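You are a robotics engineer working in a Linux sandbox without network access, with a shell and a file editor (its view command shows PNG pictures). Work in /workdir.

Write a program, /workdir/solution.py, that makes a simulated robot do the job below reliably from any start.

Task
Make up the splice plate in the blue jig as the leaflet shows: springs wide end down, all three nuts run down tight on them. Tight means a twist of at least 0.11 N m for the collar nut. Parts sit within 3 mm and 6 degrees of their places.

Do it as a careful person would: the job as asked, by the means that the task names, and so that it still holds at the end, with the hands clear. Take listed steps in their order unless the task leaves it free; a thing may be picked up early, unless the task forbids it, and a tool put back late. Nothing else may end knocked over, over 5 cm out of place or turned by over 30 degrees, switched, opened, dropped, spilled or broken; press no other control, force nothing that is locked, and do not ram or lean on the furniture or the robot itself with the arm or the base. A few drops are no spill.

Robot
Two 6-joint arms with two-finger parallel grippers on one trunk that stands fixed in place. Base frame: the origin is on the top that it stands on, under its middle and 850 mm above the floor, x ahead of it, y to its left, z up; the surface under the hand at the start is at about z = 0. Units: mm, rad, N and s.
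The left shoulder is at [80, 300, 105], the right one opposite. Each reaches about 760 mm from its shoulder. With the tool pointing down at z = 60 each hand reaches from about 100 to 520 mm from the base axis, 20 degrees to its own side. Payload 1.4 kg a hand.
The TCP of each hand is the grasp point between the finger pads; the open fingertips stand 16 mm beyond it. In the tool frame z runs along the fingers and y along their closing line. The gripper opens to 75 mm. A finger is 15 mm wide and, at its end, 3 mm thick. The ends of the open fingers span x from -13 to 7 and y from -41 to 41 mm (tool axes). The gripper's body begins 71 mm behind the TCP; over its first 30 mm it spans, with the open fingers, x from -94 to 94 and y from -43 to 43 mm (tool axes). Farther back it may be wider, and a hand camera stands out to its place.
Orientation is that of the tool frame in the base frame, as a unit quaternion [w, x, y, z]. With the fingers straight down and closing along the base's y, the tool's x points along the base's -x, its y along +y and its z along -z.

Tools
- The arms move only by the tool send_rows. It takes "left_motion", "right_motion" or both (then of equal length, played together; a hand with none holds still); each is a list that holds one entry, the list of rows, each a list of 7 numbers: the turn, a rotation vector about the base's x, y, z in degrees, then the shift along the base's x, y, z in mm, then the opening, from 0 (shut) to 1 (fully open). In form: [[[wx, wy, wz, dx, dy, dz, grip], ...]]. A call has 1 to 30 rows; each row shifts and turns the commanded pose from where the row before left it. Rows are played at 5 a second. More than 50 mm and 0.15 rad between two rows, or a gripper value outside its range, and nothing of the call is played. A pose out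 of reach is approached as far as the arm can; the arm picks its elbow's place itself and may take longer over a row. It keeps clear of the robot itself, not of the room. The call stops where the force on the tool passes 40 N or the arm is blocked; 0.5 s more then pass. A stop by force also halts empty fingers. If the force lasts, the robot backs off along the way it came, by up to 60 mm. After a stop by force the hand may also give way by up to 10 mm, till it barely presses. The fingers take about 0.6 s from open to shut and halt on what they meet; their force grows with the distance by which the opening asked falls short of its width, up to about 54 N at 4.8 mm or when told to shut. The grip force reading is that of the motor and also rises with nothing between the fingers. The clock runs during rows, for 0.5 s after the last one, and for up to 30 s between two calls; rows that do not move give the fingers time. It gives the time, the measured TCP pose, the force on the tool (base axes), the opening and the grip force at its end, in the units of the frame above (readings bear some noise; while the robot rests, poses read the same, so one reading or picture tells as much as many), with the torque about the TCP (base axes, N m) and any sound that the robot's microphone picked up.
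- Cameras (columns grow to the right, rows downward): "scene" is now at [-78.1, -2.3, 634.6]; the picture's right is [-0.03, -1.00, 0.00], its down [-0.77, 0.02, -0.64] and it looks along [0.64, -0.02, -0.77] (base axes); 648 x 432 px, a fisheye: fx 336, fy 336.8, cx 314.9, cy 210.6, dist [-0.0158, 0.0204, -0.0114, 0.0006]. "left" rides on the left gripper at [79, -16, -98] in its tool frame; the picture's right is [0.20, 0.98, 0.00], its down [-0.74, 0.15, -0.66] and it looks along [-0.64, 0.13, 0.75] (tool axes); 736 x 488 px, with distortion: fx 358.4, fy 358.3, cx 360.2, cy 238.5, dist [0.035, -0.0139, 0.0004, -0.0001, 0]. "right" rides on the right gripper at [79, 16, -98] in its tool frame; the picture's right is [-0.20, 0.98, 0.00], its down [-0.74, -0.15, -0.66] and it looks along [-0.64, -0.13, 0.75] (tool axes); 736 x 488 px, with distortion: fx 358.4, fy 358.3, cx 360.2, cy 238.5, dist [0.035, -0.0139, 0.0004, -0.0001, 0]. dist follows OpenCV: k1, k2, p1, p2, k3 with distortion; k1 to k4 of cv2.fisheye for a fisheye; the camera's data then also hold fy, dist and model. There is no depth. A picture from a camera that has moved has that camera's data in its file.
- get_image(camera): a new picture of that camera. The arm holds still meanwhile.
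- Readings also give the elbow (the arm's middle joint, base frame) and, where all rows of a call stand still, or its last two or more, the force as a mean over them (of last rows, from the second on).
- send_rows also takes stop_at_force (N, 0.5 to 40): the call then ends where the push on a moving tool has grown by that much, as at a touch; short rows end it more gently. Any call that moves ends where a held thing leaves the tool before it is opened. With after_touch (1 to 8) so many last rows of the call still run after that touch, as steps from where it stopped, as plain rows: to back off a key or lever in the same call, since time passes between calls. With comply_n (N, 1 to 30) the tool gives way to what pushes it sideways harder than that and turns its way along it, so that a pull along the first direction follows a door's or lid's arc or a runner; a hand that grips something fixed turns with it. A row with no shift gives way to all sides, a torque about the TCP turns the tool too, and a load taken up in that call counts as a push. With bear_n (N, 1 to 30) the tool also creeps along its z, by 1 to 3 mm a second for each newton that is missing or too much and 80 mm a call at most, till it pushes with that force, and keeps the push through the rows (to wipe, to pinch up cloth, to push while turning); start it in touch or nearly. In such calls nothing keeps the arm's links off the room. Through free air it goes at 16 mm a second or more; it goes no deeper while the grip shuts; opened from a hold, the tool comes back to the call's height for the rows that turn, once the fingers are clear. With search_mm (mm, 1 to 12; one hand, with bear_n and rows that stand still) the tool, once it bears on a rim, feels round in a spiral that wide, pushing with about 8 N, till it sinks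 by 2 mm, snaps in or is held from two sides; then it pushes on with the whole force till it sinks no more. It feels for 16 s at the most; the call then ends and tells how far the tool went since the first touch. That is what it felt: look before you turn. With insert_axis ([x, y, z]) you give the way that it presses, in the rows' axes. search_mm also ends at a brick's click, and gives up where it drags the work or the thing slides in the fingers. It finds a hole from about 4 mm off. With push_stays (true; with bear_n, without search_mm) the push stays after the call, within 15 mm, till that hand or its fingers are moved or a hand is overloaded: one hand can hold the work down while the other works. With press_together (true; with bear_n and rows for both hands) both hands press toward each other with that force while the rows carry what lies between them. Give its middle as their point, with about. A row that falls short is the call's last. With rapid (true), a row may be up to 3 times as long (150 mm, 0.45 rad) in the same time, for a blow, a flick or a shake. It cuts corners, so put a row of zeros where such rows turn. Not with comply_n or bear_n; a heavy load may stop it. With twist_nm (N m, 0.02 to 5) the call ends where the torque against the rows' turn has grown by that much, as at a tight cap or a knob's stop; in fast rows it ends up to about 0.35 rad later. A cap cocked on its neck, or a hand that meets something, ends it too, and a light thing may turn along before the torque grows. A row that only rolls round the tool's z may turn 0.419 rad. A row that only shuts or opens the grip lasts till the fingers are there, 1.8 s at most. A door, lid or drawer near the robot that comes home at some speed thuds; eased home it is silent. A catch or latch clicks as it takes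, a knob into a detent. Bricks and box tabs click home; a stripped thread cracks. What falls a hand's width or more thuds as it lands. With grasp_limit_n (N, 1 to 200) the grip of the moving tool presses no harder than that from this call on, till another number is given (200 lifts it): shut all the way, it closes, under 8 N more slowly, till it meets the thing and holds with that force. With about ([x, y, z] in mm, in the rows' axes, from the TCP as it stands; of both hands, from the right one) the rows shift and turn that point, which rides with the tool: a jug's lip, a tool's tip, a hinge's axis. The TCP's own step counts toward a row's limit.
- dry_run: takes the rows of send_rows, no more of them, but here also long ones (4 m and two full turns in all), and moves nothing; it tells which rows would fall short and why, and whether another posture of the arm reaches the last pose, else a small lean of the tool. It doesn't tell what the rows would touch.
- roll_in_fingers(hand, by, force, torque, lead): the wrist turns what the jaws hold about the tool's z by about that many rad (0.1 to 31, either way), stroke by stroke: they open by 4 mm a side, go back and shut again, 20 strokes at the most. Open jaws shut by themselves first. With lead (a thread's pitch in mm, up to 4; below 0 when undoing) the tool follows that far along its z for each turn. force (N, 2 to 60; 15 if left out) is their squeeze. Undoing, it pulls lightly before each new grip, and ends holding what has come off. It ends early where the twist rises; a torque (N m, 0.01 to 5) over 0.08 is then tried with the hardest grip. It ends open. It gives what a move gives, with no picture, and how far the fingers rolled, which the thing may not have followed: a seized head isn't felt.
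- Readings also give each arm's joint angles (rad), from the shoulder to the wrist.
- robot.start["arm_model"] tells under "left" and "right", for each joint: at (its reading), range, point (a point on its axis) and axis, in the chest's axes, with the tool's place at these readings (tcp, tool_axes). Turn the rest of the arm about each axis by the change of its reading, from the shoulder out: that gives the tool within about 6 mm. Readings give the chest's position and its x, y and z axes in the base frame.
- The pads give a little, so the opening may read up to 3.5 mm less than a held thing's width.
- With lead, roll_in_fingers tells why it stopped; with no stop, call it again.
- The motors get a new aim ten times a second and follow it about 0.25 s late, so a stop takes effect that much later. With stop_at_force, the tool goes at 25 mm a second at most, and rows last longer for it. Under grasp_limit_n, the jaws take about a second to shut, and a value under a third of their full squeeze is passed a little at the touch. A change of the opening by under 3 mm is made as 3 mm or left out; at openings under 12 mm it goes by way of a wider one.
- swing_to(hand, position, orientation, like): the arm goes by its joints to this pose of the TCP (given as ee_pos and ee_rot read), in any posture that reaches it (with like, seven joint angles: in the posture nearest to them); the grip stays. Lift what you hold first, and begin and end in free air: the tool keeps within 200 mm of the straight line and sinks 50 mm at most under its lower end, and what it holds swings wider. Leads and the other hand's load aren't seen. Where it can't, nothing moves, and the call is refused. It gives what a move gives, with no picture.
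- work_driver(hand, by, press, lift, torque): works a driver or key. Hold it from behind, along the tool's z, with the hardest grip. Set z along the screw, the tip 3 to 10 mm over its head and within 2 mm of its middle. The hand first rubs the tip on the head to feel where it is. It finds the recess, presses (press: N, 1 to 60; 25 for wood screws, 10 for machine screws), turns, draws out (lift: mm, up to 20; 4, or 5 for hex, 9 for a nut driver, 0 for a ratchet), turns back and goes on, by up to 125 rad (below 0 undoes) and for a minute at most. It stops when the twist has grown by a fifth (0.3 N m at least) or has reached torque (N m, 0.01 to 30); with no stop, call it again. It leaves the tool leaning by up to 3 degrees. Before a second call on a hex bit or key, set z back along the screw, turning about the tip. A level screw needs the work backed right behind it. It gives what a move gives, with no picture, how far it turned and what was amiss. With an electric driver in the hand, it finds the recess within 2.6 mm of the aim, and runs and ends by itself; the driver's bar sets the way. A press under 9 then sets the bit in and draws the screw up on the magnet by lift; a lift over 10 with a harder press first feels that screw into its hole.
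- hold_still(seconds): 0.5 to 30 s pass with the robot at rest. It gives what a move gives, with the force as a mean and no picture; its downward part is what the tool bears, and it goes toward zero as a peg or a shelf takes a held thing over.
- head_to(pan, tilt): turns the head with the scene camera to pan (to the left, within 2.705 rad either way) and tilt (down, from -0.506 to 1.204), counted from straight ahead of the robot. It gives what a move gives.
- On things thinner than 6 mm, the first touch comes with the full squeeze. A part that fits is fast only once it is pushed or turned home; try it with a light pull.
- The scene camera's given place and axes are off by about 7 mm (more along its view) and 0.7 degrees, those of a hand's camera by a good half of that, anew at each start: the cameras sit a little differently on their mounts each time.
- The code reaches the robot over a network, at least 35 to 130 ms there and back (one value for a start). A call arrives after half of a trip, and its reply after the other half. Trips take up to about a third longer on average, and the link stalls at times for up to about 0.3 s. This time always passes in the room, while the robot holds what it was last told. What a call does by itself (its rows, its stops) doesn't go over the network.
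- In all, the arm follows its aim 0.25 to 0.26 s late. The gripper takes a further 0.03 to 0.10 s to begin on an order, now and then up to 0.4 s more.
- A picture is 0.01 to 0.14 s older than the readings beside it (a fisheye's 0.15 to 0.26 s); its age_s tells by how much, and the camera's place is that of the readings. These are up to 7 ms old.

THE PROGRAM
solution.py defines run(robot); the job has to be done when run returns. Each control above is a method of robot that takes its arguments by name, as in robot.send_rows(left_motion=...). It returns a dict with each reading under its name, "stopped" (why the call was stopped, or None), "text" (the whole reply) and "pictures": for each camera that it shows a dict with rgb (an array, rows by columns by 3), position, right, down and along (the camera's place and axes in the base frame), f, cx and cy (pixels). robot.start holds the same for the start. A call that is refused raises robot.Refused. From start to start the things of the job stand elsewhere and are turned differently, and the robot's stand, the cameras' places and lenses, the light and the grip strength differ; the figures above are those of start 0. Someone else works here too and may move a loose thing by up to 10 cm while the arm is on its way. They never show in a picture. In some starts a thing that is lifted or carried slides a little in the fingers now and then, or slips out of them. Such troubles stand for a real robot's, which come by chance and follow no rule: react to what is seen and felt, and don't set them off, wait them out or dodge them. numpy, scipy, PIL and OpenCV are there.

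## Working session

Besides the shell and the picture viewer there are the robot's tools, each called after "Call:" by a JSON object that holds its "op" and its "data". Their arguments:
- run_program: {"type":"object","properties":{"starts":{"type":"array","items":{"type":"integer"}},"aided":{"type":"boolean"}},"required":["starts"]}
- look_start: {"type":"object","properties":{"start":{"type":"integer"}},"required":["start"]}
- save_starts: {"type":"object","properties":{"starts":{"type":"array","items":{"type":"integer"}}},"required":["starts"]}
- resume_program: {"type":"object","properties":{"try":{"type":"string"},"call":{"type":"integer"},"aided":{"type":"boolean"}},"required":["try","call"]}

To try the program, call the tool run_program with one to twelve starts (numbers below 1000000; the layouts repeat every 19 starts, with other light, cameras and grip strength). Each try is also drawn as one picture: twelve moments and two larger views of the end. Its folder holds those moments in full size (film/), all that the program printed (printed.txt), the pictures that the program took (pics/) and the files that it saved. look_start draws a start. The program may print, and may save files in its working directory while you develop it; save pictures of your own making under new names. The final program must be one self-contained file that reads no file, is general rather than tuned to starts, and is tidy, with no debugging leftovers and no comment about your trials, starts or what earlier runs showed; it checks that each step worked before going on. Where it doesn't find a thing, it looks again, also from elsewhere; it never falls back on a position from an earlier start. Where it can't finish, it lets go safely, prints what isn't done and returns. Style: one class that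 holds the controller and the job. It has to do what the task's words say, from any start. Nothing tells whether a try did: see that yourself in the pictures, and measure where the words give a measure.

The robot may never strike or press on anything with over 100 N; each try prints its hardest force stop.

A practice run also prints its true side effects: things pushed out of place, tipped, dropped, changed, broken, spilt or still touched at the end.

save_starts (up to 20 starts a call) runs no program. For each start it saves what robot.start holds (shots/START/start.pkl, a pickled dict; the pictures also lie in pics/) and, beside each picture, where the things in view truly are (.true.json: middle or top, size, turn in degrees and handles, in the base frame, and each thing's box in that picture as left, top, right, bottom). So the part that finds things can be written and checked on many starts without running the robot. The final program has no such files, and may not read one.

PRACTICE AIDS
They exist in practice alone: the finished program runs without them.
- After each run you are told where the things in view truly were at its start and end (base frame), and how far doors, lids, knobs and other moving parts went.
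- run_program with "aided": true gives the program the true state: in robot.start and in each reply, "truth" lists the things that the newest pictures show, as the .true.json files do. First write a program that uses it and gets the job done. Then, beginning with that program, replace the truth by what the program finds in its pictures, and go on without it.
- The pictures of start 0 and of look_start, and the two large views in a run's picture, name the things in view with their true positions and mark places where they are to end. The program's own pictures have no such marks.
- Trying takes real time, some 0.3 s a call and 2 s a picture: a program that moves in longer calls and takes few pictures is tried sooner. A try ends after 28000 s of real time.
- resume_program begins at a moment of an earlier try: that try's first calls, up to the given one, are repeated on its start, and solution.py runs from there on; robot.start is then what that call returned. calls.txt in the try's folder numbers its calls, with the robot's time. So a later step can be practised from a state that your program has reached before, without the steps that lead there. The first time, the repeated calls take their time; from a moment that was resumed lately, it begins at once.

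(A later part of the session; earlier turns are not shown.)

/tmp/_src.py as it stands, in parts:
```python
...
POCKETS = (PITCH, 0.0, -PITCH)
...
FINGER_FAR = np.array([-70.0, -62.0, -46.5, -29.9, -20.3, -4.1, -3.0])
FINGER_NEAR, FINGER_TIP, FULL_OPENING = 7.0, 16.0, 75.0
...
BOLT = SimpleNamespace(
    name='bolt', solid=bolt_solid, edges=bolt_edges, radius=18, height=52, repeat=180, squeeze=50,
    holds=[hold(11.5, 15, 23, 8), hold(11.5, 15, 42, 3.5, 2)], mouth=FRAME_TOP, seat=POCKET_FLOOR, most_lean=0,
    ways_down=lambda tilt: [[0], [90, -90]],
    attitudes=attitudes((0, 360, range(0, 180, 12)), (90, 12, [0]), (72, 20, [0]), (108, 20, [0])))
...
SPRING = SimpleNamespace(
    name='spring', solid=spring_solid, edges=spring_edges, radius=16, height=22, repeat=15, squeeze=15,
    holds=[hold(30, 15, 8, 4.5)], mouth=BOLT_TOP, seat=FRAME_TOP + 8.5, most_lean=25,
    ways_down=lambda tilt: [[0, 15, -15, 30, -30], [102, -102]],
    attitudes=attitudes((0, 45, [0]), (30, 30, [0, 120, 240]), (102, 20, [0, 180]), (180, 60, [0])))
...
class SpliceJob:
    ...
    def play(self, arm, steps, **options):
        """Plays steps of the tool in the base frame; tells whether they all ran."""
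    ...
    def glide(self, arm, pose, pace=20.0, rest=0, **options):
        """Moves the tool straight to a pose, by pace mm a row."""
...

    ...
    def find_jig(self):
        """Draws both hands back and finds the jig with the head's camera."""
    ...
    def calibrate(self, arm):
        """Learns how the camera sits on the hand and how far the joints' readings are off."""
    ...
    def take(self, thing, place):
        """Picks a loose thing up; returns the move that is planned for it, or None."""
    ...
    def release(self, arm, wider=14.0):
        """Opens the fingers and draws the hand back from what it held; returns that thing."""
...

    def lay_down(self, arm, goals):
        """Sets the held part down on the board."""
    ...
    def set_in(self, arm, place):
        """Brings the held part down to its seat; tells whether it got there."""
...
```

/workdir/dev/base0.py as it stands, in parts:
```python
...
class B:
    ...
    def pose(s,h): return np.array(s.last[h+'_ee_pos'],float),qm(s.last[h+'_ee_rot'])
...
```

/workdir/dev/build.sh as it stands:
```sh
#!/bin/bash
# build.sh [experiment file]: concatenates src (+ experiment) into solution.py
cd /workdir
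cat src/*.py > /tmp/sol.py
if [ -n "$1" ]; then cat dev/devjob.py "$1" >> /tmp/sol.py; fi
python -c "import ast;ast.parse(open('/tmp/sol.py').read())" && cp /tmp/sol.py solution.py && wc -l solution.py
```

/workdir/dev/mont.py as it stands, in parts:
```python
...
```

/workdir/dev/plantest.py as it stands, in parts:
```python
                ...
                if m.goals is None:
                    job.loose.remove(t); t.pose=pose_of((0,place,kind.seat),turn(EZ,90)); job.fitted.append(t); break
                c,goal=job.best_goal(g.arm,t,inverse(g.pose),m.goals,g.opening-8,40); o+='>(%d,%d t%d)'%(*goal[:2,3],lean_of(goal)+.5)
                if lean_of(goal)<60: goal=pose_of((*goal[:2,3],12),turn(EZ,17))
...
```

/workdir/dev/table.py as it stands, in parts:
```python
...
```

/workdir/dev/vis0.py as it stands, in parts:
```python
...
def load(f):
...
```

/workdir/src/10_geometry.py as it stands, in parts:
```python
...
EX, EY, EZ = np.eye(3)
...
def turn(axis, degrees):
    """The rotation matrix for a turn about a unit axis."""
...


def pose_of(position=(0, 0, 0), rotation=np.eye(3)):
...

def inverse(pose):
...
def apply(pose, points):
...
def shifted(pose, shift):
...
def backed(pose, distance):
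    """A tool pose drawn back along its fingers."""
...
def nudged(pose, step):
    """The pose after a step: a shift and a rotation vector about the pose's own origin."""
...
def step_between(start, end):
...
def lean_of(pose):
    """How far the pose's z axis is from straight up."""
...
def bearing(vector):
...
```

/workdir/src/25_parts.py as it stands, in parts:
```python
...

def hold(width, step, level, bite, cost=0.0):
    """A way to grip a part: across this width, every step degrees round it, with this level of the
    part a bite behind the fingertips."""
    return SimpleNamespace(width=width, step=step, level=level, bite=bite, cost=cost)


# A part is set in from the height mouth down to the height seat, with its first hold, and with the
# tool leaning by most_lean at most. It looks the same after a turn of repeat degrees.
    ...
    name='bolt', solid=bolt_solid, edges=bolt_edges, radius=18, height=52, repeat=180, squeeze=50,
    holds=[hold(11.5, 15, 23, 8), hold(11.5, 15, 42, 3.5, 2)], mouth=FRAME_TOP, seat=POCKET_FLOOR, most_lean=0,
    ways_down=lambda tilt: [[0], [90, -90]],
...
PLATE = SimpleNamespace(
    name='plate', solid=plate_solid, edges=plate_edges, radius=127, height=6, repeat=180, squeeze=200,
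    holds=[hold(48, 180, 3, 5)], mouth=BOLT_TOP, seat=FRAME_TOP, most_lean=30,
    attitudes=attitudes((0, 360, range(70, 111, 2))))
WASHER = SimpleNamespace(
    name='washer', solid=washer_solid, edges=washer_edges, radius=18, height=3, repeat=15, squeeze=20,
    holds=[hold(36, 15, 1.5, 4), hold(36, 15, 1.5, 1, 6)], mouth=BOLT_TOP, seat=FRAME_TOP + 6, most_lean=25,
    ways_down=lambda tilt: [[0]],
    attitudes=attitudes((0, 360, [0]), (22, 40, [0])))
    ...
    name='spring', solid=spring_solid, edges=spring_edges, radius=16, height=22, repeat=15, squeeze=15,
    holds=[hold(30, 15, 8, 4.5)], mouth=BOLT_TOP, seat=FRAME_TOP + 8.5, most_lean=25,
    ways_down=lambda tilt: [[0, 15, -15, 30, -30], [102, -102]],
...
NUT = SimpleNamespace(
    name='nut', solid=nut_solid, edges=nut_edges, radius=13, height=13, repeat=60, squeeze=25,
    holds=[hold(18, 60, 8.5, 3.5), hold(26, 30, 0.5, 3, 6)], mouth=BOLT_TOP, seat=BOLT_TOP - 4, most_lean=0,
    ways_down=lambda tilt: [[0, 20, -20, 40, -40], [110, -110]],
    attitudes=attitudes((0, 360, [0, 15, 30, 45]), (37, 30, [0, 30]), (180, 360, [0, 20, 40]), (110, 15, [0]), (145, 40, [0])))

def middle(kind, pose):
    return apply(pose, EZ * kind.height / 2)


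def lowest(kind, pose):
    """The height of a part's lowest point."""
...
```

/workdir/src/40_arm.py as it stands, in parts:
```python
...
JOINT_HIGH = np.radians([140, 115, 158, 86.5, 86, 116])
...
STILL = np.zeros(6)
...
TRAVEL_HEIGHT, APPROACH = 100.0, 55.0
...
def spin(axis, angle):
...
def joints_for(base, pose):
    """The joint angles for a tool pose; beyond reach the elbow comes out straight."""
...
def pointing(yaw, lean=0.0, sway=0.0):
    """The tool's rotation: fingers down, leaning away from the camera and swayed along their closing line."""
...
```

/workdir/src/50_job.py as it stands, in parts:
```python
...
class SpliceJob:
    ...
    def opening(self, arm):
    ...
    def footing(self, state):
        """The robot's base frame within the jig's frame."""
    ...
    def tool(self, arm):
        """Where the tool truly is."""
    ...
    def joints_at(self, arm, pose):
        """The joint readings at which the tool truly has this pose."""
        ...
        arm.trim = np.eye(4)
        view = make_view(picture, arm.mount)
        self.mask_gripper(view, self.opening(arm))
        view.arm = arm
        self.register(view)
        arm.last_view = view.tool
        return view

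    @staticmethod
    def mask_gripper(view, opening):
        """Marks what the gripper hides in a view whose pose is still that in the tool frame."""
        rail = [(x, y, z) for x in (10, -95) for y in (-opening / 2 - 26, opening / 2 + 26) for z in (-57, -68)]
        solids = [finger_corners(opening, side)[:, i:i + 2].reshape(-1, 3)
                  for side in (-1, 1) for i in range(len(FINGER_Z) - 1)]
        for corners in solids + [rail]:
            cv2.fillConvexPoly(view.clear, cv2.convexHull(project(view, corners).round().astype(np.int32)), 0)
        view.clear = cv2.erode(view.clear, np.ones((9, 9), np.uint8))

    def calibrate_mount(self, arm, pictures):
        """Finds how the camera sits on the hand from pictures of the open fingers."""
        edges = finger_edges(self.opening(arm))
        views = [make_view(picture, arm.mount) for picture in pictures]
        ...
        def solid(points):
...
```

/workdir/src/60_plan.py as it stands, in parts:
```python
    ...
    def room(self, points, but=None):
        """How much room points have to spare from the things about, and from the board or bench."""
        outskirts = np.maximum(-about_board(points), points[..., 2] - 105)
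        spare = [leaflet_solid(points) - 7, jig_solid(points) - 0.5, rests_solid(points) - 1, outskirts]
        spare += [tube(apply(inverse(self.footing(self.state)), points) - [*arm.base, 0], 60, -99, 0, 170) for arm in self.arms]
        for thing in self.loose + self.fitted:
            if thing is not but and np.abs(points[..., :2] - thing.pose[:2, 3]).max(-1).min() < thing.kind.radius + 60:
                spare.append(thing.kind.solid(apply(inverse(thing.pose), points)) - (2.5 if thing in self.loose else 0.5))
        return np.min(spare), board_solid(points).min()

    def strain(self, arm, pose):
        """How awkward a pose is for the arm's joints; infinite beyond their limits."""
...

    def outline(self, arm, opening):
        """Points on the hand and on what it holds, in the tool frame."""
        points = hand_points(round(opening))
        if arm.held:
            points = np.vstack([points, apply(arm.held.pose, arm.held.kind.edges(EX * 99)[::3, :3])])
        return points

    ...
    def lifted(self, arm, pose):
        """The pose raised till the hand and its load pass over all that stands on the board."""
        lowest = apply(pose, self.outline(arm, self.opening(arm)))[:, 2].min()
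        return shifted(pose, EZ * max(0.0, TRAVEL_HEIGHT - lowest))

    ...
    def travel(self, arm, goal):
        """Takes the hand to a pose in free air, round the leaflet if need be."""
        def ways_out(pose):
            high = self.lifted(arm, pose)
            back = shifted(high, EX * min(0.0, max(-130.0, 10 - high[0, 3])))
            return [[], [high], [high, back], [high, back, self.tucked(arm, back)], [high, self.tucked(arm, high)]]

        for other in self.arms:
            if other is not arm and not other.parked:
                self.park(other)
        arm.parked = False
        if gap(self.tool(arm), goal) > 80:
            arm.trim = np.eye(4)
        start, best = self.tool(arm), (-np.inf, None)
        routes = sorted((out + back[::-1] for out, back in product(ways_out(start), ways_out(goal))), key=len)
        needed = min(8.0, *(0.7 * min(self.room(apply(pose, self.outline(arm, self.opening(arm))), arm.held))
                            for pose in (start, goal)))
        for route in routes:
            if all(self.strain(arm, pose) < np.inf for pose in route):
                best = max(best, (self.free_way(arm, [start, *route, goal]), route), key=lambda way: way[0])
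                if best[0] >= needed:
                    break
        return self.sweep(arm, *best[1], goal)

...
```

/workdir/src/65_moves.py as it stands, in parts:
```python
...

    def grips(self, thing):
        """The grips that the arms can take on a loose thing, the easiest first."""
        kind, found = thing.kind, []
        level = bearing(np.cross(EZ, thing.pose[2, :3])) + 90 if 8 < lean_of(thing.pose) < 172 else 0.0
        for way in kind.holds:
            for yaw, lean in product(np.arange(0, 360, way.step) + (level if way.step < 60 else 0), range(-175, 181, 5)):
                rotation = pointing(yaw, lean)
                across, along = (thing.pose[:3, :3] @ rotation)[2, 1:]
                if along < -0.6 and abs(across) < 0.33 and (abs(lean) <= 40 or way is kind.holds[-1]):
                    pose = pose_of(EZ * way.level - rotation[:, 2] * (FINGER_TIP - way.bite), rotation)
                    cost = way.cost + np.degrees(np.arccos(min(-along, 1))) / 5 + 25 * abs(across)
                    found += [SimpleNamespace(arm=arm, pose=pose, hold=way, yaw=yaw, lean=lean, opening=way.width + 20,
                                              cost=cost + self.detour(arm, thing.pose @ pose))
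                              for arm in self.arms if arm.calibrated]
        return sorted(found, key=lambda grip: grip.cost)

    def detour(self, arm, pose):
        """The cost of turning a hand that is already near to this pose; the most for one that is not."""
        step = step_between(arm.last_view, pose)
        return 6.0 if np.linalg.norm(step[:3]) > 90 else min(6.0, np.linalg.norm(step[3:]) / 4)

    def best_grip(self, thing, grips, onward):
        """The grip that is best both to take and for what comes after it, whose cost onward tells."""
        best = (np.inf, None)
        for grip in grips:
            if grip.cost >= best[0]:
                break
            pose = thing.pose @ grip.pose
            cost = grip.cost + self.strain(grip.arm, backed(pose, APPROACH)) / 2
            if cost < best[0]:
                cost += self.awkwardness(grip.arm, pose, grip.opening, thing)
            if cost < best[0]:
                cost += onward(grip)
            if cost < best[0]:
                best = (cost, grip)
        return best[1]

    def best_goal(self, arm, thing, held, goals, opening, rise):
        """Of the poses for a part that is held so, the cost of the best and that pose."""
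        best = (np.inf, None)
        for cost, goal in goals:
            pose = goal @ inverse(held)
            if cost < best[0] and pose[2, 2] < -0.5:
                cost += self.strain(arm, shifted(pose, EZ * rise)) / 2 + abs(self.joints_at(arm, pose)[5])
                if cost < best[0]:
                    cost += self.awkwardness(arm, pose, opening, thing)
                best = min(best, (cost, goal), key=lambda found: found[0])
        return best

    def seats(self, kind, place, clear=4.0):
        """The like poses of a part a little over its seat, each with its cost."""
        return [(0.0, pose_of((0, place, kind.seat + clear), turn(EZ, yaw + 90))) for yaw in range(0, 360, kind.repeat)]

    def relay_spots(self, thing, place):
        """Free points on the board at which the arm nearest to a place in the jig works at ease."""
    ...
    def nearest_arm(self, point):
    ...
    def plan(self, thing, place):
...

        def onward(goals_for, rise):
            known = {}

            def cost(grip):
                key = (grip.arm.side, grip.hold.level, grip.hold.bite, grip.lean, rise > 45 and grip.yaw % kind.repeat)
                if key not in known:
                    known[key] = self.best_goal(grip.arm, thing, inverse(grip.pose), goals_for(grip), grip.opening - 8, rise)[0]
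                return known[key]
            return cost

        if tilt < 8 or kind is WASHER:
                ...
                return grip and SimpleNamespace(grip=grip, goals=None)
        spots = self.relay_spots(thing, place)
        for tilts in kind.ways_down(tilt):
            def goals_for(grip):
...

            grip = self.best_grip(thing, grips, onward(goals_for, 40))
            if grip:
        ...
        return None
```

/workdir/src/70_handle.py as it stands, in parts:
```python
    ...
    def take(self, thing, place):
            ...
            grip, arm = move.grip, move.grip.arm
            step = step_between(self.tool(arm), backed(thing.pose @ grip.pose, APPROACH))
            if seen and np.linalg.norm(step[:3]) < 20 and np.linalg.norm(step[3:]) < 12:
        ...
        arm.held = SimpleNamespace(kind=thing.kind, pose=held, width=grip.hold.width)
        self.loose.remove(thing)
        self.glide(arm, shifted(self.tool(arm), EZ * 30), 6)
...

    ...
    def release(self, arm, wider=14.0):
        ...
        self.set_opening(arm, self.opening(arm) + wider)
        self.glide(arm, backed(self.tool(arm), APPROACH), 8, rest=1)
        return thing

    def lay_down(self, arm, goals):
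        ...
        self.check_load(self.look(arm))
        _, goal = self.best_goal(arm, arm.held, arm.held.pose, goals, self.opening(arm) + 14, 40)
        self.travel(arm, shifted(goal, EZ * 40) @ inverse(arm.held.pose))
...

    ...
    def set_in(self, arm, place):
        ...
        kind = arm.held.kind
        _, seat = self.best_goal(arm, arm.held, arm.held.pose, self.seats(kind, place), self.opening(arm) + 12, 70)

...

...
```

```bash
cd /workdir; python - <<'EOF'
p='src/60_plan.py'; s=open(p).read()
s=s.replace("""        for thing in self.loose + self.fitted:
            if thing is not but and np.abs(points[..., :2] - thing.pose[:2, 3]).max(-1).min() < thing.kind.radius + 60:
                spare.append(thing.kind.solid(apply(inverse(thing.pose), points)) - (2.5 if thing in self.loose else 0.5))
""","""        for things, margin in ((self.loose, 2.5), (self.fitted, 0.5)):
            for thing in without(things, but):
                if np.abs(points[..., :2] - thing.pose[:2, 3]).max(-1).min() < thing.kind.radius + 60:
                    spare.append(thing.kind.solid(apply(inverse(thing.pose), points)) - margin)
""")
open(p,'w').write(s)
p='src/25_parts.py'; s=open(p).read()
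s=s.replace("def middle(kind","""def without(things, one):
    return [thing for thing in things if thing is not one]


def middle(kind""")
open(p,'w').write(s)
p='src/70_handle.py'; s=open(p).read()
s=s.replace("self.loose.remove(thing)","self.loose = without(self.loose, thing)")
open(p,'w').write(s)
p='dev/plantest.py'; s=open(p).read()
s=s.replace("job.loose.remove(t)","job.loose=without(job.loose,t)")
open(p,'w').write(s)
EOF
cd dev; export OMP_NUM_THREADS=1 OPENBLAS_NUM_THREADS=1; (python plantest.py 0 1 2 3 4 5 6 7 8 9 > /tmp/a.txt 2>&1 & python plantest.py 10 11 12 13 14 15 16 17 18 > /tmp/b.txt 2>&1; wait); cat /tmp/a.txt /tmp/b.txt
```

```text
0  | B l0 l0 l0 | P l0 | W l-20 r-20 r0 | S l25 r20 r0 | N r0>(-20,-180 t0)l0 r0>(-20,-180 t0)l0 r0>(-66,-180 t0)l0>(-66,-180 t0)l0>(-66,-180 t0)l0>(-66,-180 t0)l0>(-66,-180 t0) 5s
1  | B NONE(211,462) l-40>(-66,240 t0)l0 l0 | P l0 | W l-20 r-20 r0 | S l5 r20 r-35>(-66,-180 t0)l0 | N l0 r0>(-20,-180 t0)l0 NONE(193,-441) 6s
2  | B l0 l-35>(-66,330 t0)l0 l0>(-66,90 t0)r0 | P l5 | W r-20 r0 r0 | S l0 r0 r-45>(-63,-329 t15)r0 | N l0 r0>(-66,-90 t0)r0>(-66,-90 t0)r0>(-66,-90 t0)r0>(-66,-90 t0)r0>(-66,-90 t0) 7s
3  | B l0 l0 | P l0 | W l-20 r-20 r0 | S l25 r20 r0 | N r0>(-20,-180 t0)l0 r0>(-20,-180 t0)l0 r0>(-20,-180 t0)r0>(-20,-180 t0)r0>(-20,-180 t0)r0>(-20,-180 t0)r0>(-20,-180 t0) 5s
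4  | B l0 l0 l0 | P l0 | W r-20 r0 r0 | S r-25 r0 r0 | N l0 r0>(-66,-150 t0)l0 r0 4s
5  | B l30>(-66,90 t0)l0 l50>(-66,60 t0)l0 l0 | P l25 | W l0 l0 l0 | S l0 l0 l0 | N l0>(-20,-210 t0)l0>(-20,-210 t0)l0>(-20,-210 t0)l0>(-20,-210 t0)l0>(-20,-210 t0) l0 l20>(-66,-390 t0)l0 5s
6  | B l0 l-40>(-66,240 t0)l0 | P l0 | W l0 r-20 r0 | S l-15 r-25 r-15 | N l0>(-66,-150 t0)l0>(-66,-150 t0)l0>(-66,-150 t0)l0>(-66,-150 t0)l0>(-66,-150 t0) r0>(-66,-270 t0)l0 r0>(30,-180 t0)l0 6s
7  | B l0 l0 l45>(-66,30 t0)r0 | P l0 | W r-25 r-5 r0 | S l25 r10 r0 | N l0 r0>(-66,-150 t0)r0>(-66,-150 t0)r0>(-66,-150 t0)r0>(-66,-150 t0)r0>(-66,-150 t0) r0>(-66,-390 t0)r0>(-66,-390 t0)r0>(-66,-390 t0)r0>(-66,-390 t0)r0>(-66,-390 t0) 7s
8  | B l0 l0 l0 | P l0 | W l-10 r-10 r0 | S l20 r-10 r0 | N r0>(30,-180 t0)l0 r0>(30,-180 t0)l0 NONE(138,-431) 5s
9  | B l0 l0 l0 | P l0 | W l-5 l-25 r-5 | S l-20 r25 r10 | N l0 r0>(-20,-210 t0)l0 r-5>(-20,-210 t0)l0>(-20,-210 t0)l0>(-20,-210 t0)l0>(-20,-210 t0)l0>(-20,-210 t0) 5s
10  | B l0 l5>(-66,300 t0)l0 l0 | P l0 | W l-20 r-20 r0 | S r40>(-21,-182 t15)l0 r20 r0 | N r0>(-20,-180 t0)l0 r10>(-20,-180 t0)l0 NONE(138,-438) 6s
11  | B l-70>(-87,404 t90)l-90>(-87,404 t90)l-90>(-87,404 t90)l-90>(-87,404 t90)l-90>(-87,404 t90) l5>(-66,30 t0)l0 l0 | P l0 | W l-5 l-25 r-5 | S l-20 r25 r10 | N r25>(30,-180 t0)l0 r0>(-20,-210 t0)l0 r-150>(-24,-206 t110)r85>(-22,-183 t40)l0>(-20,-180 t0)l0>(-20,-180 t0)l0>(-20,-180 t0) 9s
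12  | B l0 l0 l0 | P l0 | W l-10 r-10 r0 | S l25 r-10 r0 | N r-35>(-66,-210 t0)l0 r0>(-20,-180 t0)l0 r0>(30,-180 t0)r0>(30,-180 t0)r0>(30,-180 t0)r0>(30,-180 t0)r0>(30,-180 t0) 6s
13  | B l75>(-53,337 t90)l90>(-48,370 t90)l90>(-48,370 t90)l90>(-48,370 t90)l90>(-48,370 t90) l0 | P l0 | W r-10 r0 r0 | S r-10 r0 r0 | N r-15>(-66,-120 t0)l0 r0>(-66,-120 t0)r0>(-66,-120 t0)r0>(-66,-120 t0)r0>(-66,-120 t0)r0>(-66,-120 t0) r0 6s
14  | B l5>(-66,390 t0)l0 l0 l-20>(-66,150 t0)l0 | P l0 | W l0 l0 r-10 | S l5 l15 r-10 | N l0>(-20,-180 t0)l0>(-20,-180 t0)l0>(-20,-180 t0)l0>(-20,-180 t0)l0>(-20,-180 t0) r0>(-66,-300 t0)l0 r0>(-66,-300 t0)l0 7s
15  | B l0 l0 l0 | P l0 | W r-20 r0 r0 | S r-25 r0 r0 | N l0 r0>(-66,-150 t0)l0 4s
16  | B l0 l0 l-35>(-66,240 t0)l0 | P l0 | W l-5 l-25 r-5 | S l-25 r25 r-35>(-20,-210 t0)l0 | N l0 r0>(-20,-210 t0)l0 NONE(213,-429) 6s
17  | B l0 l0 | P l0 | W l-20 r-20 r0 | S l0 r20 r0 | N r5>(-20,-180 t0)l0 r0>(-20,-180 t0)l0 r0>(-20,-180 t0)r0>(-20,-180 t0)r0>(-20,-180 t0)r0>(-20,-180 t0)r0>(-20,-180 t0) 5s
18  | B l-40>(-66,330 t0)l0 l0 l0 | P l0 | W l0 l-15 r-20 | S l10 l-20 r-40>(-66,-300 t0)l0 | N l0 r0>(30,-180 t0)l0 r145>(34,-213 t110)r-80>(25,-209 t40)l0 7s
```

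```bash
cd /workdir/dev; cat > /tmp/t.py <<'EOF'
import sys; sys.path.insert(0,'/workdir/dev')
from lib import *
st=pickle.load(open('/workdir/shots/0/start.pkl','rb')); print(np.degrees(st['arm_model']['left']['range']).round(1).tolist())
for d in (300,345,372):
  for z in (75,100,115,135,160):
    print(d,z,[round(np.degrees(joints_for(np.zeros(2),pose_of((d,0,z),pointing(y)))[3])) for y in (0,30,60,90,110)],end=' | ')
  print()
EOF
python /tmp/t.py
```

```text
[[-148.0, 173.0], [-88.0, 118.0], [0.0, 0.0], [2.0, 175.0], [-88.0, 88.0], [2.0, 178.0], [-118.0, 118.0]]
300 75 [67, 66, 65, 65, 64] | 300 100 [72, 72, 71, 70, 70] | 300 115 [75, 75, 74, 74, 73] | 300 135 [80, 80, 79, 78, 78] | 300 160 [86, 86, 85, 84, 84] | 
345 75 [70, 70, 68, 67, 66] | 345 100 [76, 75, 74, 72, 71] | 345 115 [79, 79, 77, 76, 75] | 345 135 [84, 84, 82, 80, 79] | 345 160 [91, 90, 88, 86, 85] | 
372 75 [74, 73, 71, 69, 68] | 372 100 [79, 79, 77, 75, 73] | 372 115 [83, 82, 80, 78, 77] | 372 135 [88, 87, 85, 83, 81] | 372 160 [96, 94, 92, 89, 87] | 
```

```bash
cd /workdir; python - <<'EOF'
p='src/25_parts.py'; s=open(p).read()
i=s.index('def hold('); j=s.index('# A part is set in')
s=s[:i]+'''def hold(width, step, level, bite, depth, cost=0.0, leans=(0, 45)):
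    """A way to grip a part across this width, every step degrees round it and at these leans to its axis.

    The level of the part lies a bite behind the fingertips, which go at most depth below that level.
    """
    return SimpleNamespace(width=width, step=step, level=level, bite=bite, depth=depth, cost=cost, leans=leans)


'''+s[j:]
s=s.replace("[hold(11.5, 15, 23, 8), hold(11.5, 15, 42, 3.5, 2)]","[hold(11.5, 15, 23, 8, 10), hold(11.5, 15, 41, 6, 20, 2, (0, 90))]")
s=s.replace("[hold(48, 180, 3, 5)]","[hold(48, 180, 3, 6, 8)]")
s=s.replace("[hold(36, 15, 1.5, 4), hold(36, 15, 1.5, 1, 6)]","[hold(36, 15, 1.5, 4, 6), hold(36, 15, 1.5, 1.2, 1.2, 6)]")
s=s.replace("[hold(30, 15, 8, 4.5)]","[hold(30, 15, 8, 5, 5.5, 0, (0, 180))]")
s=s.replace("[hold(18, 60, 8.5, 3.5), hold(26, 30, 0.5, 3, 6)]","[hold(18, 60, 8.5, 3.5, 3.8), hold(19, 15, 8.5, 3.5, 3.8, 7), hold(26, 30, 0.5, 3.5, 7, 0, (60, 180))]")
open(p,'w').write(s)
p='src/65_moves.py'; s=open(p).read()
i=s.index('    def grips('); j=s.index('    def detour')
s=s[:i]+'''    def grips(self, thing):
        """The grips that the arms can take on a loose thing, the easiest first."""
        kind, up, found = thing.kind, thing.pose[2, :3], []
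        level_line = bearing(up) if 8 < lean_of(thing.pose) < 172 else 0.0
        for way in kind.holds:
            down, depth = -EZ, way.depth
            if lean_of(thing.pose) > 60:
                down, depth = -up, min(depth, apply(thing.pose, EZ * way.level)[2] - lowest(kind, thing.pose) - 0.6)
            for yaw, lean in product(np.arange(0, 360, way.step) + level_line * (way.step < 20), range(-175, 181, 5)):
                rotation = pointing(yaw, lean)
                (_, across, along), (x, _, z) = up @ rotation, down @ rotation
                if along < -0.6 and abs(across) < 0.33 and way.leans[0] <= abs(lean) <= way.leans[1]:
                    bite = min(way.bite, (depth - max(FINGER_NEAR * x, FINGER_FAR[-1] * x)) / z)
                    pose = pose_of(EZ * way.level - rotation[:, 2] * (FINGER_TIP - bite), rotation)
                    cost = way.cost + np.degrees(np.arccos(min(-along, 1))) / 5 + 25 * abs(across)
                    found += [SimpleNamespace(arm=arm, pose=pose, hold=way, yaw=yaw, lean=lean, opening=way.width + spare,
                                              cost=cost + extra + self.detour(arm, thing.pose @ pose))
                              for arm in self.arms if arm.calibrated for spare, extra in ((19, 0), (11, 4))]
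        return sorted(found, key=lambda grip: grip.cost)

'''+s[j:]
s=s.replace("cost = grip.cost + self.strain(grip.arm, backed(pose, APPROACH)) / 2","cost = grip.cost + self.strain(grip.arm, backed(pose, 25)) / 2")
s=s.replace("def best_goal(self, arm, thing, held, goals, opening, rise):","def best_goal(self, arm, thing, held, goals, opening):")
s=s.replace("self.strain(arm, shifted(pose, EZ * rise)) / 2 + abs","self.strain(arm, shifted(pose, EZ * 12)) / 2 + abs")
s=s.replace('''    def seats(self, kind, place, clear=4.0):
        """The like poses of a part a little over its seat, each with its cost."""
        return [(0.0, pose_of((0, place, kind.seat + clear), turn(EZ, yaw + 90))) for yaw in range(0, 360, kind.repeat)]
''','''    @staticmethod
    def seats(kind, place):
        """The like poses of a part as it enters its place, each with its cost."""
        height = max(kind.seat, kind.mouth - 20) + 3
        return [(0.0, pose_of((0, place, height), turn(EZ, yaw + 90))) for yaw in range(0, 360, kind.repeat)]
''')
i=s.index('        def onward(goals_for'); j=s.index('        spots = self.relay_spots(thing, place)')
s=s[:i]+'''        def onward(goals_for, repeat=1):
            known = {}

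            def cost(grip):
                key = (grip.arm.side, id(grip.hold), grip.lean, round(grip.yaw) % repeat)
                if key not in known:
                    known[key] = self.best_goal(grip.arm, thing, inverse(grip.pose), goals_for(grip), grip.hold.width + 11)[0]
                return known[key]
            return cost

        if tilt < 8 or kind is WASHER:
            fit = [grip for grip in grips if abs(grip.lean) <= kind.most_lean and (kind is WASHER or grip.hold is kind.holds[0])
                   and (kind is not NUT or grip.arm is self.nearest_arm(np.array([0, place, 0])))]
            grip = self.best_grip(thing, fit, onward(lambda _: self.seats(kind, place), kind.repeat))
            if grip or kind is PLATE:
                return grip and SimpleNamespace(grip=grip, goals=None)
'''+s[j:]
s=s.replace("onward(goals_for, 40)","onward(goals_for)")
open(p,'w').write(s)
p='src/60_plan.py'; s=open(p).read()
s=s.replace('''    def outline(self''','''    def eased(self, arm, pose):
        """The pose, leant outward about the fingertips as far as the wrist's pitch demands."""
        for _ in range(4):
            joints = self.joints_at(arm, pose)
            excess = np.degrees(joints[3] - JOINT_HIGH[3]) + 1
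            if excess > 0:
                axis = self.footing(self.state)[:3, :3] @ spin(2, joints[0]) @ -EY
                pose = nudged(backed(pose, -FINGER_TIP), np.r_[0, 0, 0, excess * axis]) @ pose_of(-EZ * FINGER_TIP)
        return pose

    def outline(self''')
s=s.replace("        return shifted(pose, EZ * max(0.0, TRAVEL_HEIGHT - lowest))","        return self.eased(arm, shifted(pose, EZ * max(0.0, TRAVEL_HEIGHT - lowest)))")
s=s.replace("        start, best = self.tool(arm), (-np.inf, None)","        start, goal, best = self.tool(arm), self.eased(arm, goal), (-np.inf, None)")
open(p,'w').write(s)
p='src/70_handle.py'; s=open(p).read()
s=s.replace("self.opening(arm) + 14, 40)","self.opening(arm) + 12)").replace("self.opening(arm) + 12, 70)","self.opening(arm) + 12)")
s=s.replace("step = step_between(self.tool(arm), backed(thing.pose @ grip.pose, APPROACH))","step = step_between(self.tool(arm), self.eased(arm, backed(thing.pose @ grip.pose, APPROACH)))")
s=s.replace("self.glide(arm, backed(self.tool(arm), APPROACH), 8, rest=1)","self.glide(arm, backed(self.tool(arm), 25), 6)\n        self.glide(arm, self.eased(arm, backed(self.tool(arm), APPROACH - 25)), 10, rest=1)")
open(p,'w').write(s)
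p='dev/plantest.py'; s=open(p).read()
s=s.replace("g.opening-8,40)","g.hold.width+11)")
open(p,'w').write(s)
EOF
cd dev; export OMP_NUM_THREADS=1 OPENBLAS_NUM_THREADS=1; (python plantest.py 1 2 5 7 8 10 > /tmp/a.txt 2>&1 & python plantest.py 11 13 16 18 0 > /tmp/b.txt 2>&1; wait); cat /tmp/a.txt /tmp/b.txt
```

```text
1  | B l-55>(-66,390 t0)l0 l-35>(-66,240 t0)l0 l0 | P l0 | W l20 r0 r0 | S l-5 r0 r-40>(-66,-180 t0)l0 | N l0 r0>(-20,-180 t0)l0 r-15>(-20,-180 t0)l0 6s
2  | B l0 l5>(-66,270 t0)l0 l0 | P l0 | W r0 r0 r0 | S l0 r0 r-45>(-63,-361 t15)r0 | N l0 r0>(-66,-90 t0)l0 4s
5  | B l30>(-66,90 t0)l0 l50>(-66,60 t0)l0 l0 | P l30 | W l0 l0 l0 | S l0 l0 l0 | N l0 l0 l20>(-66,-390 t0)l0 2s
7  | B l0 l0 l-40>(-66,60 t0)l0 | P l0 | W r20 r0 r0 | S r20 r0 r0 | N l0 r0>(-66,-150 t0)l0 r0 4s
8  | B l0 l0 l0 | P l0 | W l-5 r0 r0 | S l20 r0 r0 | N r0>(30,-180 t0)l0 r0>(30,-180 t0)l0 r-45>(-66,-207 t20)l0 4s
10  | B l0 l0 l0 | P l0 | W l20 r0 r0 | S r40>(-20,-180 t0)l0 r0 r0 | N r0>(-20,-180 t0)l0 r5>(-20,-180 t0)l0 r-15>(-20,-180 t0)l0 5s
11  | B l-55>(-66,90 t0)l0 l0 l0 | P l0 | W l0 r20 r0 | S l-15 r20 r0 | N r20>(30,-180 t0)l0 r0>(-20,-210 t0)l0 r-150>(-24,-206 t110)r85>(-22,-183 t40)l0 6s
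13  | B l-55>(-66,390 t0)l0 l0 | P l0 | W r0 r0 r0 | S r0 r0 r0 | N r-15>(-66,-120 t0)l0 r0>(-66,-120 t0)l0 r0 3s
16  | B l0 l0 l-40>(-66,270 t0)l0 | P l0 | W l0 r20 r0 | S l-25 r20 r-40>(-66,-240 t0)l0 | N l0 r0>(-20,-210 t0)l0 r-45>(-63,-239 t20)l0 5s
18  | B l-40>(-66,90 t0)l0 l0 l0 | P l0 | W l0 l0 r0 | S l10 l-15 r-40>(-66,-300 t0)l0 | N l0 r0>(30,-180 t0)l0 r145>(25,-206 t110)r-80>(25,-209 t40)l0 6s
0  | B l0 l0 l0 | P l0 | W l20 r0 r0 | S l25 r0 r0 | N l0 r0>(-20,-180 t0)l0 r0>(-66,-180 t0)l0 4s
```

```bash
cd /workdir; python - <<'EOF'
p='src/65_moves.py'; s=open(p).read()
s=s.replace("""                    cost = way.cost + np.degrees(np.arccos(min(-along, 1))) / 5 + 25 * abs(across)
""","""                    cost = way.cost + np.degrees(np.arccos(min(-along, 1))) / 5 + 25 * abs(across)
                    cost += abs(lean) / (12 if kind is BOLT else 4) * (lean_of(thing.pose) < 60)
""")
open(p,'w').write(s)
EOF
cat > dev/devjob.py <<'EOF'


# ======================================================================= development harness only
import pickle, time, traceback, os, sys
np.set_printoptions(linewidth=200, suppress=True, precision=2)
KINDS = {'bare bolt': BOLT, 'splice plate': PLATE, 'dished washer': WASHER, 'cone spring': SPRING, 'collar nut': NUT}
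TNAME = {k.name: n for n, k in KINDS.items()}
JIGS={0:(280,100),1:(280,100),2:(280,0),3:(280,100),4:(230,50),5:(280,500),6:(230,150),7:(280,50),8:(230,100),9:(280,150),10:(280,100),11:(280,150),12:(230,100),13:(230,0),14:(230,200),15:(230,50),16:(280,150),17:(280,100),18:(280,200)}
START = int(os.getcwd().split('start')[-1].split('_')[0]); J = np.array([*JIGS[START % 19], 0.])
class Logged:
    def __init__(s, robot):
        s._r = robot; s.start = robot.start; s.Refused = robot.Refused; s.log = []; s.views = []
        s.tr = robot.start.get('truth'); s.n = 0
    def __getattr__(s, name):
        f = getattr(s._r, name)
        def call(**k):
            o = f(**k); s.n += 1
            e = {a: b for a, b in o.items() if a != 'pictures'}
            if o.get('truth') and name == 'get_image': s.tr = o['truth']
            s.log.append((name, s.n, k, e, 0))
            if 'reach' in o['text'] or 'at its end' in o['text']: say('   SHORT', s.n, [l for l in o['text'].split('\n') if 'reach' in l or 'its end' in l][0][:150])
            if o.get('stopped'): say('   STOP', s.n, name, o['stopped'])
            return o
        return call
    def save(s): pickle.dump(s.log, open('log.pkl', 'wb')); pickle.dump(s.views, open('views.pkl', 'wb'))
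LOGF = open('dev.txt', 'w')
def say(*a): print(*a, file=LOGF, flush=True)
def brief(job, arm, tag=''):
    r = job.reading; t = job.tool(arm)
    say(f"{job.robot.n:4d} t={r['time_s']:.0f} {tag:14s}", arm.side[0], t[:3, 3].round(1), (-t[:2, 2] * 57.3).round(1), 'yaw %.0f' % bearing(-t[:3, 0]), 'F', r[arm.side + '_wrist_force'], 'w', r[arm.side + '_width'], r[arm.side + '_gripper_force'])
class Pk(pickle.Pickler):
    def persistent_id(s, o): return o.name if any(o is k for k in KINDS.values()) else None
class Un(pickle.Unpickler):
    def persistent_load(s, n): return KINDS[TNAME[n]]
def checkpoint(job, tag):
    job.play(job.arms[0], [STILL])
    Pk(open(f'ck_{tag}.pkl', 'wb')).dump({k: v for k, v in job.__dict__.items() if k != 'robot'}); say('CHECKPOINT', tag, job.robot.n); job.robot.save()
def restore(R, path):
    job = Dev.__new__(Dev); job.__dict__.update(Un(open(path, 'rb')).load()); job.robot = R; job.reading = R.start; return job
def note(job): say('    ', [l for l in job.reading['text'].split('\n') if not l.startswith(('left_', 'right_', 'time_s', 'chest', 'head', 'truth'))])
def vs(job, kind, pose):
    c = middle(kind, pose); T = [t for t in job.robot.tr or [] if t['name'] == TNAME[kind.name]]
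    o = f"{kind.name} {c.round(1)} lean {lean_of(pose):.1f} yaw {bearing(pose[:3, 0]):.0f}"
    if T:
        t = min(T, key=lambda t: np.linalg.norm(t['centre'] - J - c)); o += f" | true {t['centre'] - J} tilt {t['tilt']} yaw {t['yaw']}"
    return o
class Dev(SpliceJob):
    def look(self, arm):
        before = arm.trim @ np.eye(4); arm.trim = np.eye(4); t0 = self.tool(arm); arm.trim = before; t1 = self.tool(arm)
        v = super().look(arm); R = self.robot
        R.views.append(dict(n=R.n, side=arm.side, pose=v.pose, tool=v.tool, opening=v.opening, anchored=v.anchored, doubt=v.doubt, truth=R.tr, mount=arm.mount,
                            held=arm.held and (arm.held.kind.name, arm.held.pose), fitted=[(t.kind.name, t.pose) for t in self.fitted],
                            loose=[(t.kind.name, t.pose) for t in self.loose], tag=sys._getframe(1).f_code.co_name, jump=step_between(t0, v.tool)))
        v.n = R.n; v.jump = step_between(t1, v.tool)
        return v
    def locate(self, view, thing, *a, **k):
        o = super().locate(view, thing, *a, **k); say(f'{view.n:4d}  locate', o, '%.2f' % thing.match, vs(self, thing.kind, thing.pose)); return o
    def check_load(self, view, *a, **k):
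        h = view.arm.held; b = h.pose; o = super().check_load(view, *a, **k)
        say(f'{view.n:4d}  load %.2f' % h.match, 'd', step_between(b, h.pose).round(1), vs(self, h.kind, view.tool @ h.pose), 'jump', view.jump[:3].round(1)); return o
    def check_bolt(self, view, bolt):
        o = super().check_bolt(view, bolt); say(f'{view.n:4d}  bolt %.2f' % o, vs(self, BOLT, bolt.pose)); return o
    def advance(self, arm, goal, *a, **k):
        n = self.robot.n; o = super().advance(arm, goal, *a, **k); say(f'{self.robot.n:4d}  adv {self.robot.n - n} short {o:.1f} miss', step_between(goal, self.tool(arm)).round(1), 'F', self.reading[arm.side + '_wrist_force']); return o
    def plan(self, thing, place):
        m = super().plan(thing, place); g = m and m.grip
        say(f'{self.robot.n:4d}  plan', thing.kind.name, place, g and (g.arm.side, 'lean', g.lean, 'lvl', g.hold.level, 'open', g.opening, 'direct' if m.goals is None else 'relay')); return m
def run(robot):
    R = Logged(robot); job = restore(R, RESUME) if RESUME else Dev(R)
    try: main(R, job)
    except Exception: say(traceback.format_exc()); print('EXC')
    R.save()
RESUME = None
EOF
cat > dev/e5.py <<'EOF'
def main(R, job):
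    T0 = R.start['truth']
    say('jig', job.find_jig())
    for arm in job.arms: say('cal', job.calibrate(arm))
    for t in T0:
        if t['name'] in KINDS:
            k = KINDS[t['name']]; job.loose.append(SimpleNamespace(kind=k, pose=pose_of(t['centre'] - J - EZ * k.height / 2, turn(EZ, t['yaw'])), match=1))
    for kind in (BOLT, PLATE, WASHER, SPRING, NUT):
        for place in [0] if kind is PLATE else POCKETS:
            thing = max([t for t in job.loose if t.kind is kind], key=lambda t: t.pose[1, 3])
            for _ in range(3):
                move = job.take(thing, place)
                if move is None: say('no take'); return
                arm = move.grip.arm; brief(job, arm, 'taken')
                if move.goals is None: break
                thing = job.lay_down(arm, move.goals)
            ok = job.set_in(arm, place); brief(job, arm, f'set_in {ok}')
            if kind is NUT or not ok:
                job.check_load(job.look(arm)); checkpoint(job, 'end'); return
            thing = job.release(arm); job.fitted.append(thing); job.look(arm); say('    rest', vs(job, kind, thing.pose))
        checkpoint(job, kind.name)
EOF
dev/build.sh dev/e5.py
```

```text
1431 solution.py
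```

Call:
{"op": "run_program", "data": {"starts": [0,14], "aided": true}}

```text
start 0: the program ran to its end; ended at 191 s after 180 calls; force stops 0; side effects: sp bolt2 is still touched; picture: runs/010_start0/film.png
truly, at the start (base frame, mm): splice plate middle [280.0, 393.0, 27.0], turned -90.0 degrees; bare bolt middle [224.0, 330.0, 38.0], turned 135.0 degrees; dished washer middle [280.0, -155.0, 23.0], turned -90.0 degrees; cone spring middle [344.0, -168.0, 23.0], turned -151.0 degrees; bare bolt middle [206.0, 414.0, 38.0], turned -150.0 degrees; dished washer middle [280.0, -220.0, 23.0], turned -90.0 degrees; cone spring middle [369.0, -224.0, 23.0], turned 128.0 degrees; bare bolt middle [210.0, 212.0, 38.0], turned 118.0 degrees; dished washer middle [280.0, -285.0, 23.0], turned -90.0 degrees; cone spring middle [350.0, -285.0, 23.0], turned -90.0 degrees; collar nut middle [315.0, -95.0, 19.0], turned 154.0 degrees; collar nut middle [420.0, -220.0, 19.0], turned -90.0 degrees; collar nut middle [232.0, -313.0, 19.0], turned 175.0 degrees; bolt jig middle [280.0, 100.0, 24.0], turned -90.0 degrees; green kit board middle [375.0, 100.0, 12.0], turned -90.0 degrees; leaflet middle [473.0, 100.0, 145.0], turned -90.0 degrees
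truly, at the end (base frame, mm): splice plate middle [280.0, 393.0, 27.0], turned -90.0 degrees; bare bolt middle [280.0, 100.0, 52.0], turned 91.0 degrees; dished washer middle [280.0, -155.0, 23.0], turned -90.0 degrees; cone spring middle [344.0, -168.0, 23.0], turned -151.0 degrees; bare bolt middle [280.0, 200.0, 52.0], turned 90.0 degrees; dished washer middle [280.0, -220.0, 23.0], turned -90.0 degrees; cone spring middle [369.0, -224.0, 23.0], turned 128.0 degrees; bare bolt middle [282.0, -1.0, 69.0], turned 107.0 degrees; dished washer middle [280.0, -285.0, 23.0], turned -90.0 degrees; cone spring middle [350.0, -285.0, 23.0], turned -90.0 degrees; collar nut middle [315.0, -95.0, 19.0], turned 154.0 degrees; collar nut middle [420.0, -220.0, 19.0], turned -90.0 degrees; collar nut middle [232.0, -313.0, 19.0], turned 175.0 degrees; bolt jig middle [280.0, 100.0, 24.0], turned -90.0 degrees; green kit board middle [375.0, 100.0, 12.0], turned -90.0 degrees; leaflet middle [473.0, 100.0, 145.0], turned -90.0 degrees
truly, parts that move: sprung washer slides from 0 (shut) to 18 (open) mm: -0 at the start, -0 to -0 on the way, -0 at the end; flange nut turns from 0 (shut) to 3703 (open) degrees: 0 at the start, 0 to 0 on the way, 0 at the end

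start 14: the program ran to its end; ended at 248 s after 204 calls; force stops 0; side effects: none; picture: runs/010_start14/film.png
truly, at the start (base frame, mm): splice plate middle [230.0, 493.0, 27.0], turned -90.0 degrees; bare bolt middle [449.0, 489.0, 38.0], turned -40.0 degrees; dished washer middle [230.0, -55.0, 23.0], turned -90.0 degrees; cone spring middle [300.0, -55.0, 23.0], turned -90.0 degrees; bare bolt middle [146.0, 482.0, 38.0], turned 18.0 degrees; dished washer middle [230.0, -120.0, 23.0], turned -90.0 degrees; cone spring middle [300.0, -120.0, 23.0], turned -90.0 degrees; bare bolt middle [158.0, 318.0, 38.0], turned -27.0 degrees; dished washer middle [230.0, -185.0, 23.0], turned -90.0 degrees; cone spring middle [300.0, -185.0, 23.0], turned -90.0 degrees; collar nut middle [200.0, 26.0, 19.0], turned 115.0 degrees; collar nut middle [370.0, -120.0, 19.0], turned -90.0 degrees; collar nut middle [449.0, -224.0, 19.0], turned -19.0 degrees; leaflet middle [423.0, 200.0, 145.0], turned -90.0 degrees; green kit board middle [325.0, 200.0, 12.0], turned -90.0 degrees; bolt jig middle [230.0, 200.0, 24.0], turned -90.0 degrees
truly, at the end (base frame, mm): splice plate middle [230.0, 494.0, 27.0], turned -90.0 degrees; bare bolt middle [230.0, 304.0, 56.0], turned -90.0 degrees; dished washer middle [230.0, -55.0, 23.0], turned -90.0 degrees; cone spring middle [300.0, -55.0, 23.0], turned -90.0 degrees; bare bolt middle [228.0, 198.0, 61.0], turned -66.0 degrees; dished washer middle [230.0, -120.0, 23.0], turned -90.0 degrees; cone spring middle [300.0, -120.0, 23.0], turned -90.0 degrees; bare bolt middle [162.0, 348.0, 38.0], turned 15.0 degrees; dished washer middle [230.0, -185.0, 23.0], turned -90.0 degrees; cone spring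 middle [300.0, -185.0, 23.0], turned -90.0 degrees; collar nut middle [200.0, 26.0, 19.0], turned 115.0 degrees; collar nut middle [370.0, -120.0, 19.0], turned -90.0 degrees; collar nut middle [449.0, -224.0, 19.0], turned -19.0 degrees; ring spanner middle [196.0, -453.0, 4.0], turned -78.0 degrees; marker pen middle [280.0, -440.0, 9.0], turned -65.0 degrees; bolt jig middle [230.0, 200.0, 24.0], turned -90.0 degrees
truly, parts that move: flange nut turns from 0 (shut) to 1438 (open) degrees: 0 at the start, 0 to 0 on the way, 0 at the end; flange nut turns from 0 (shut) to 3703 (open) degrees: 0 at the start, 0 to 0 on the way, 0 at the end
EXC
```

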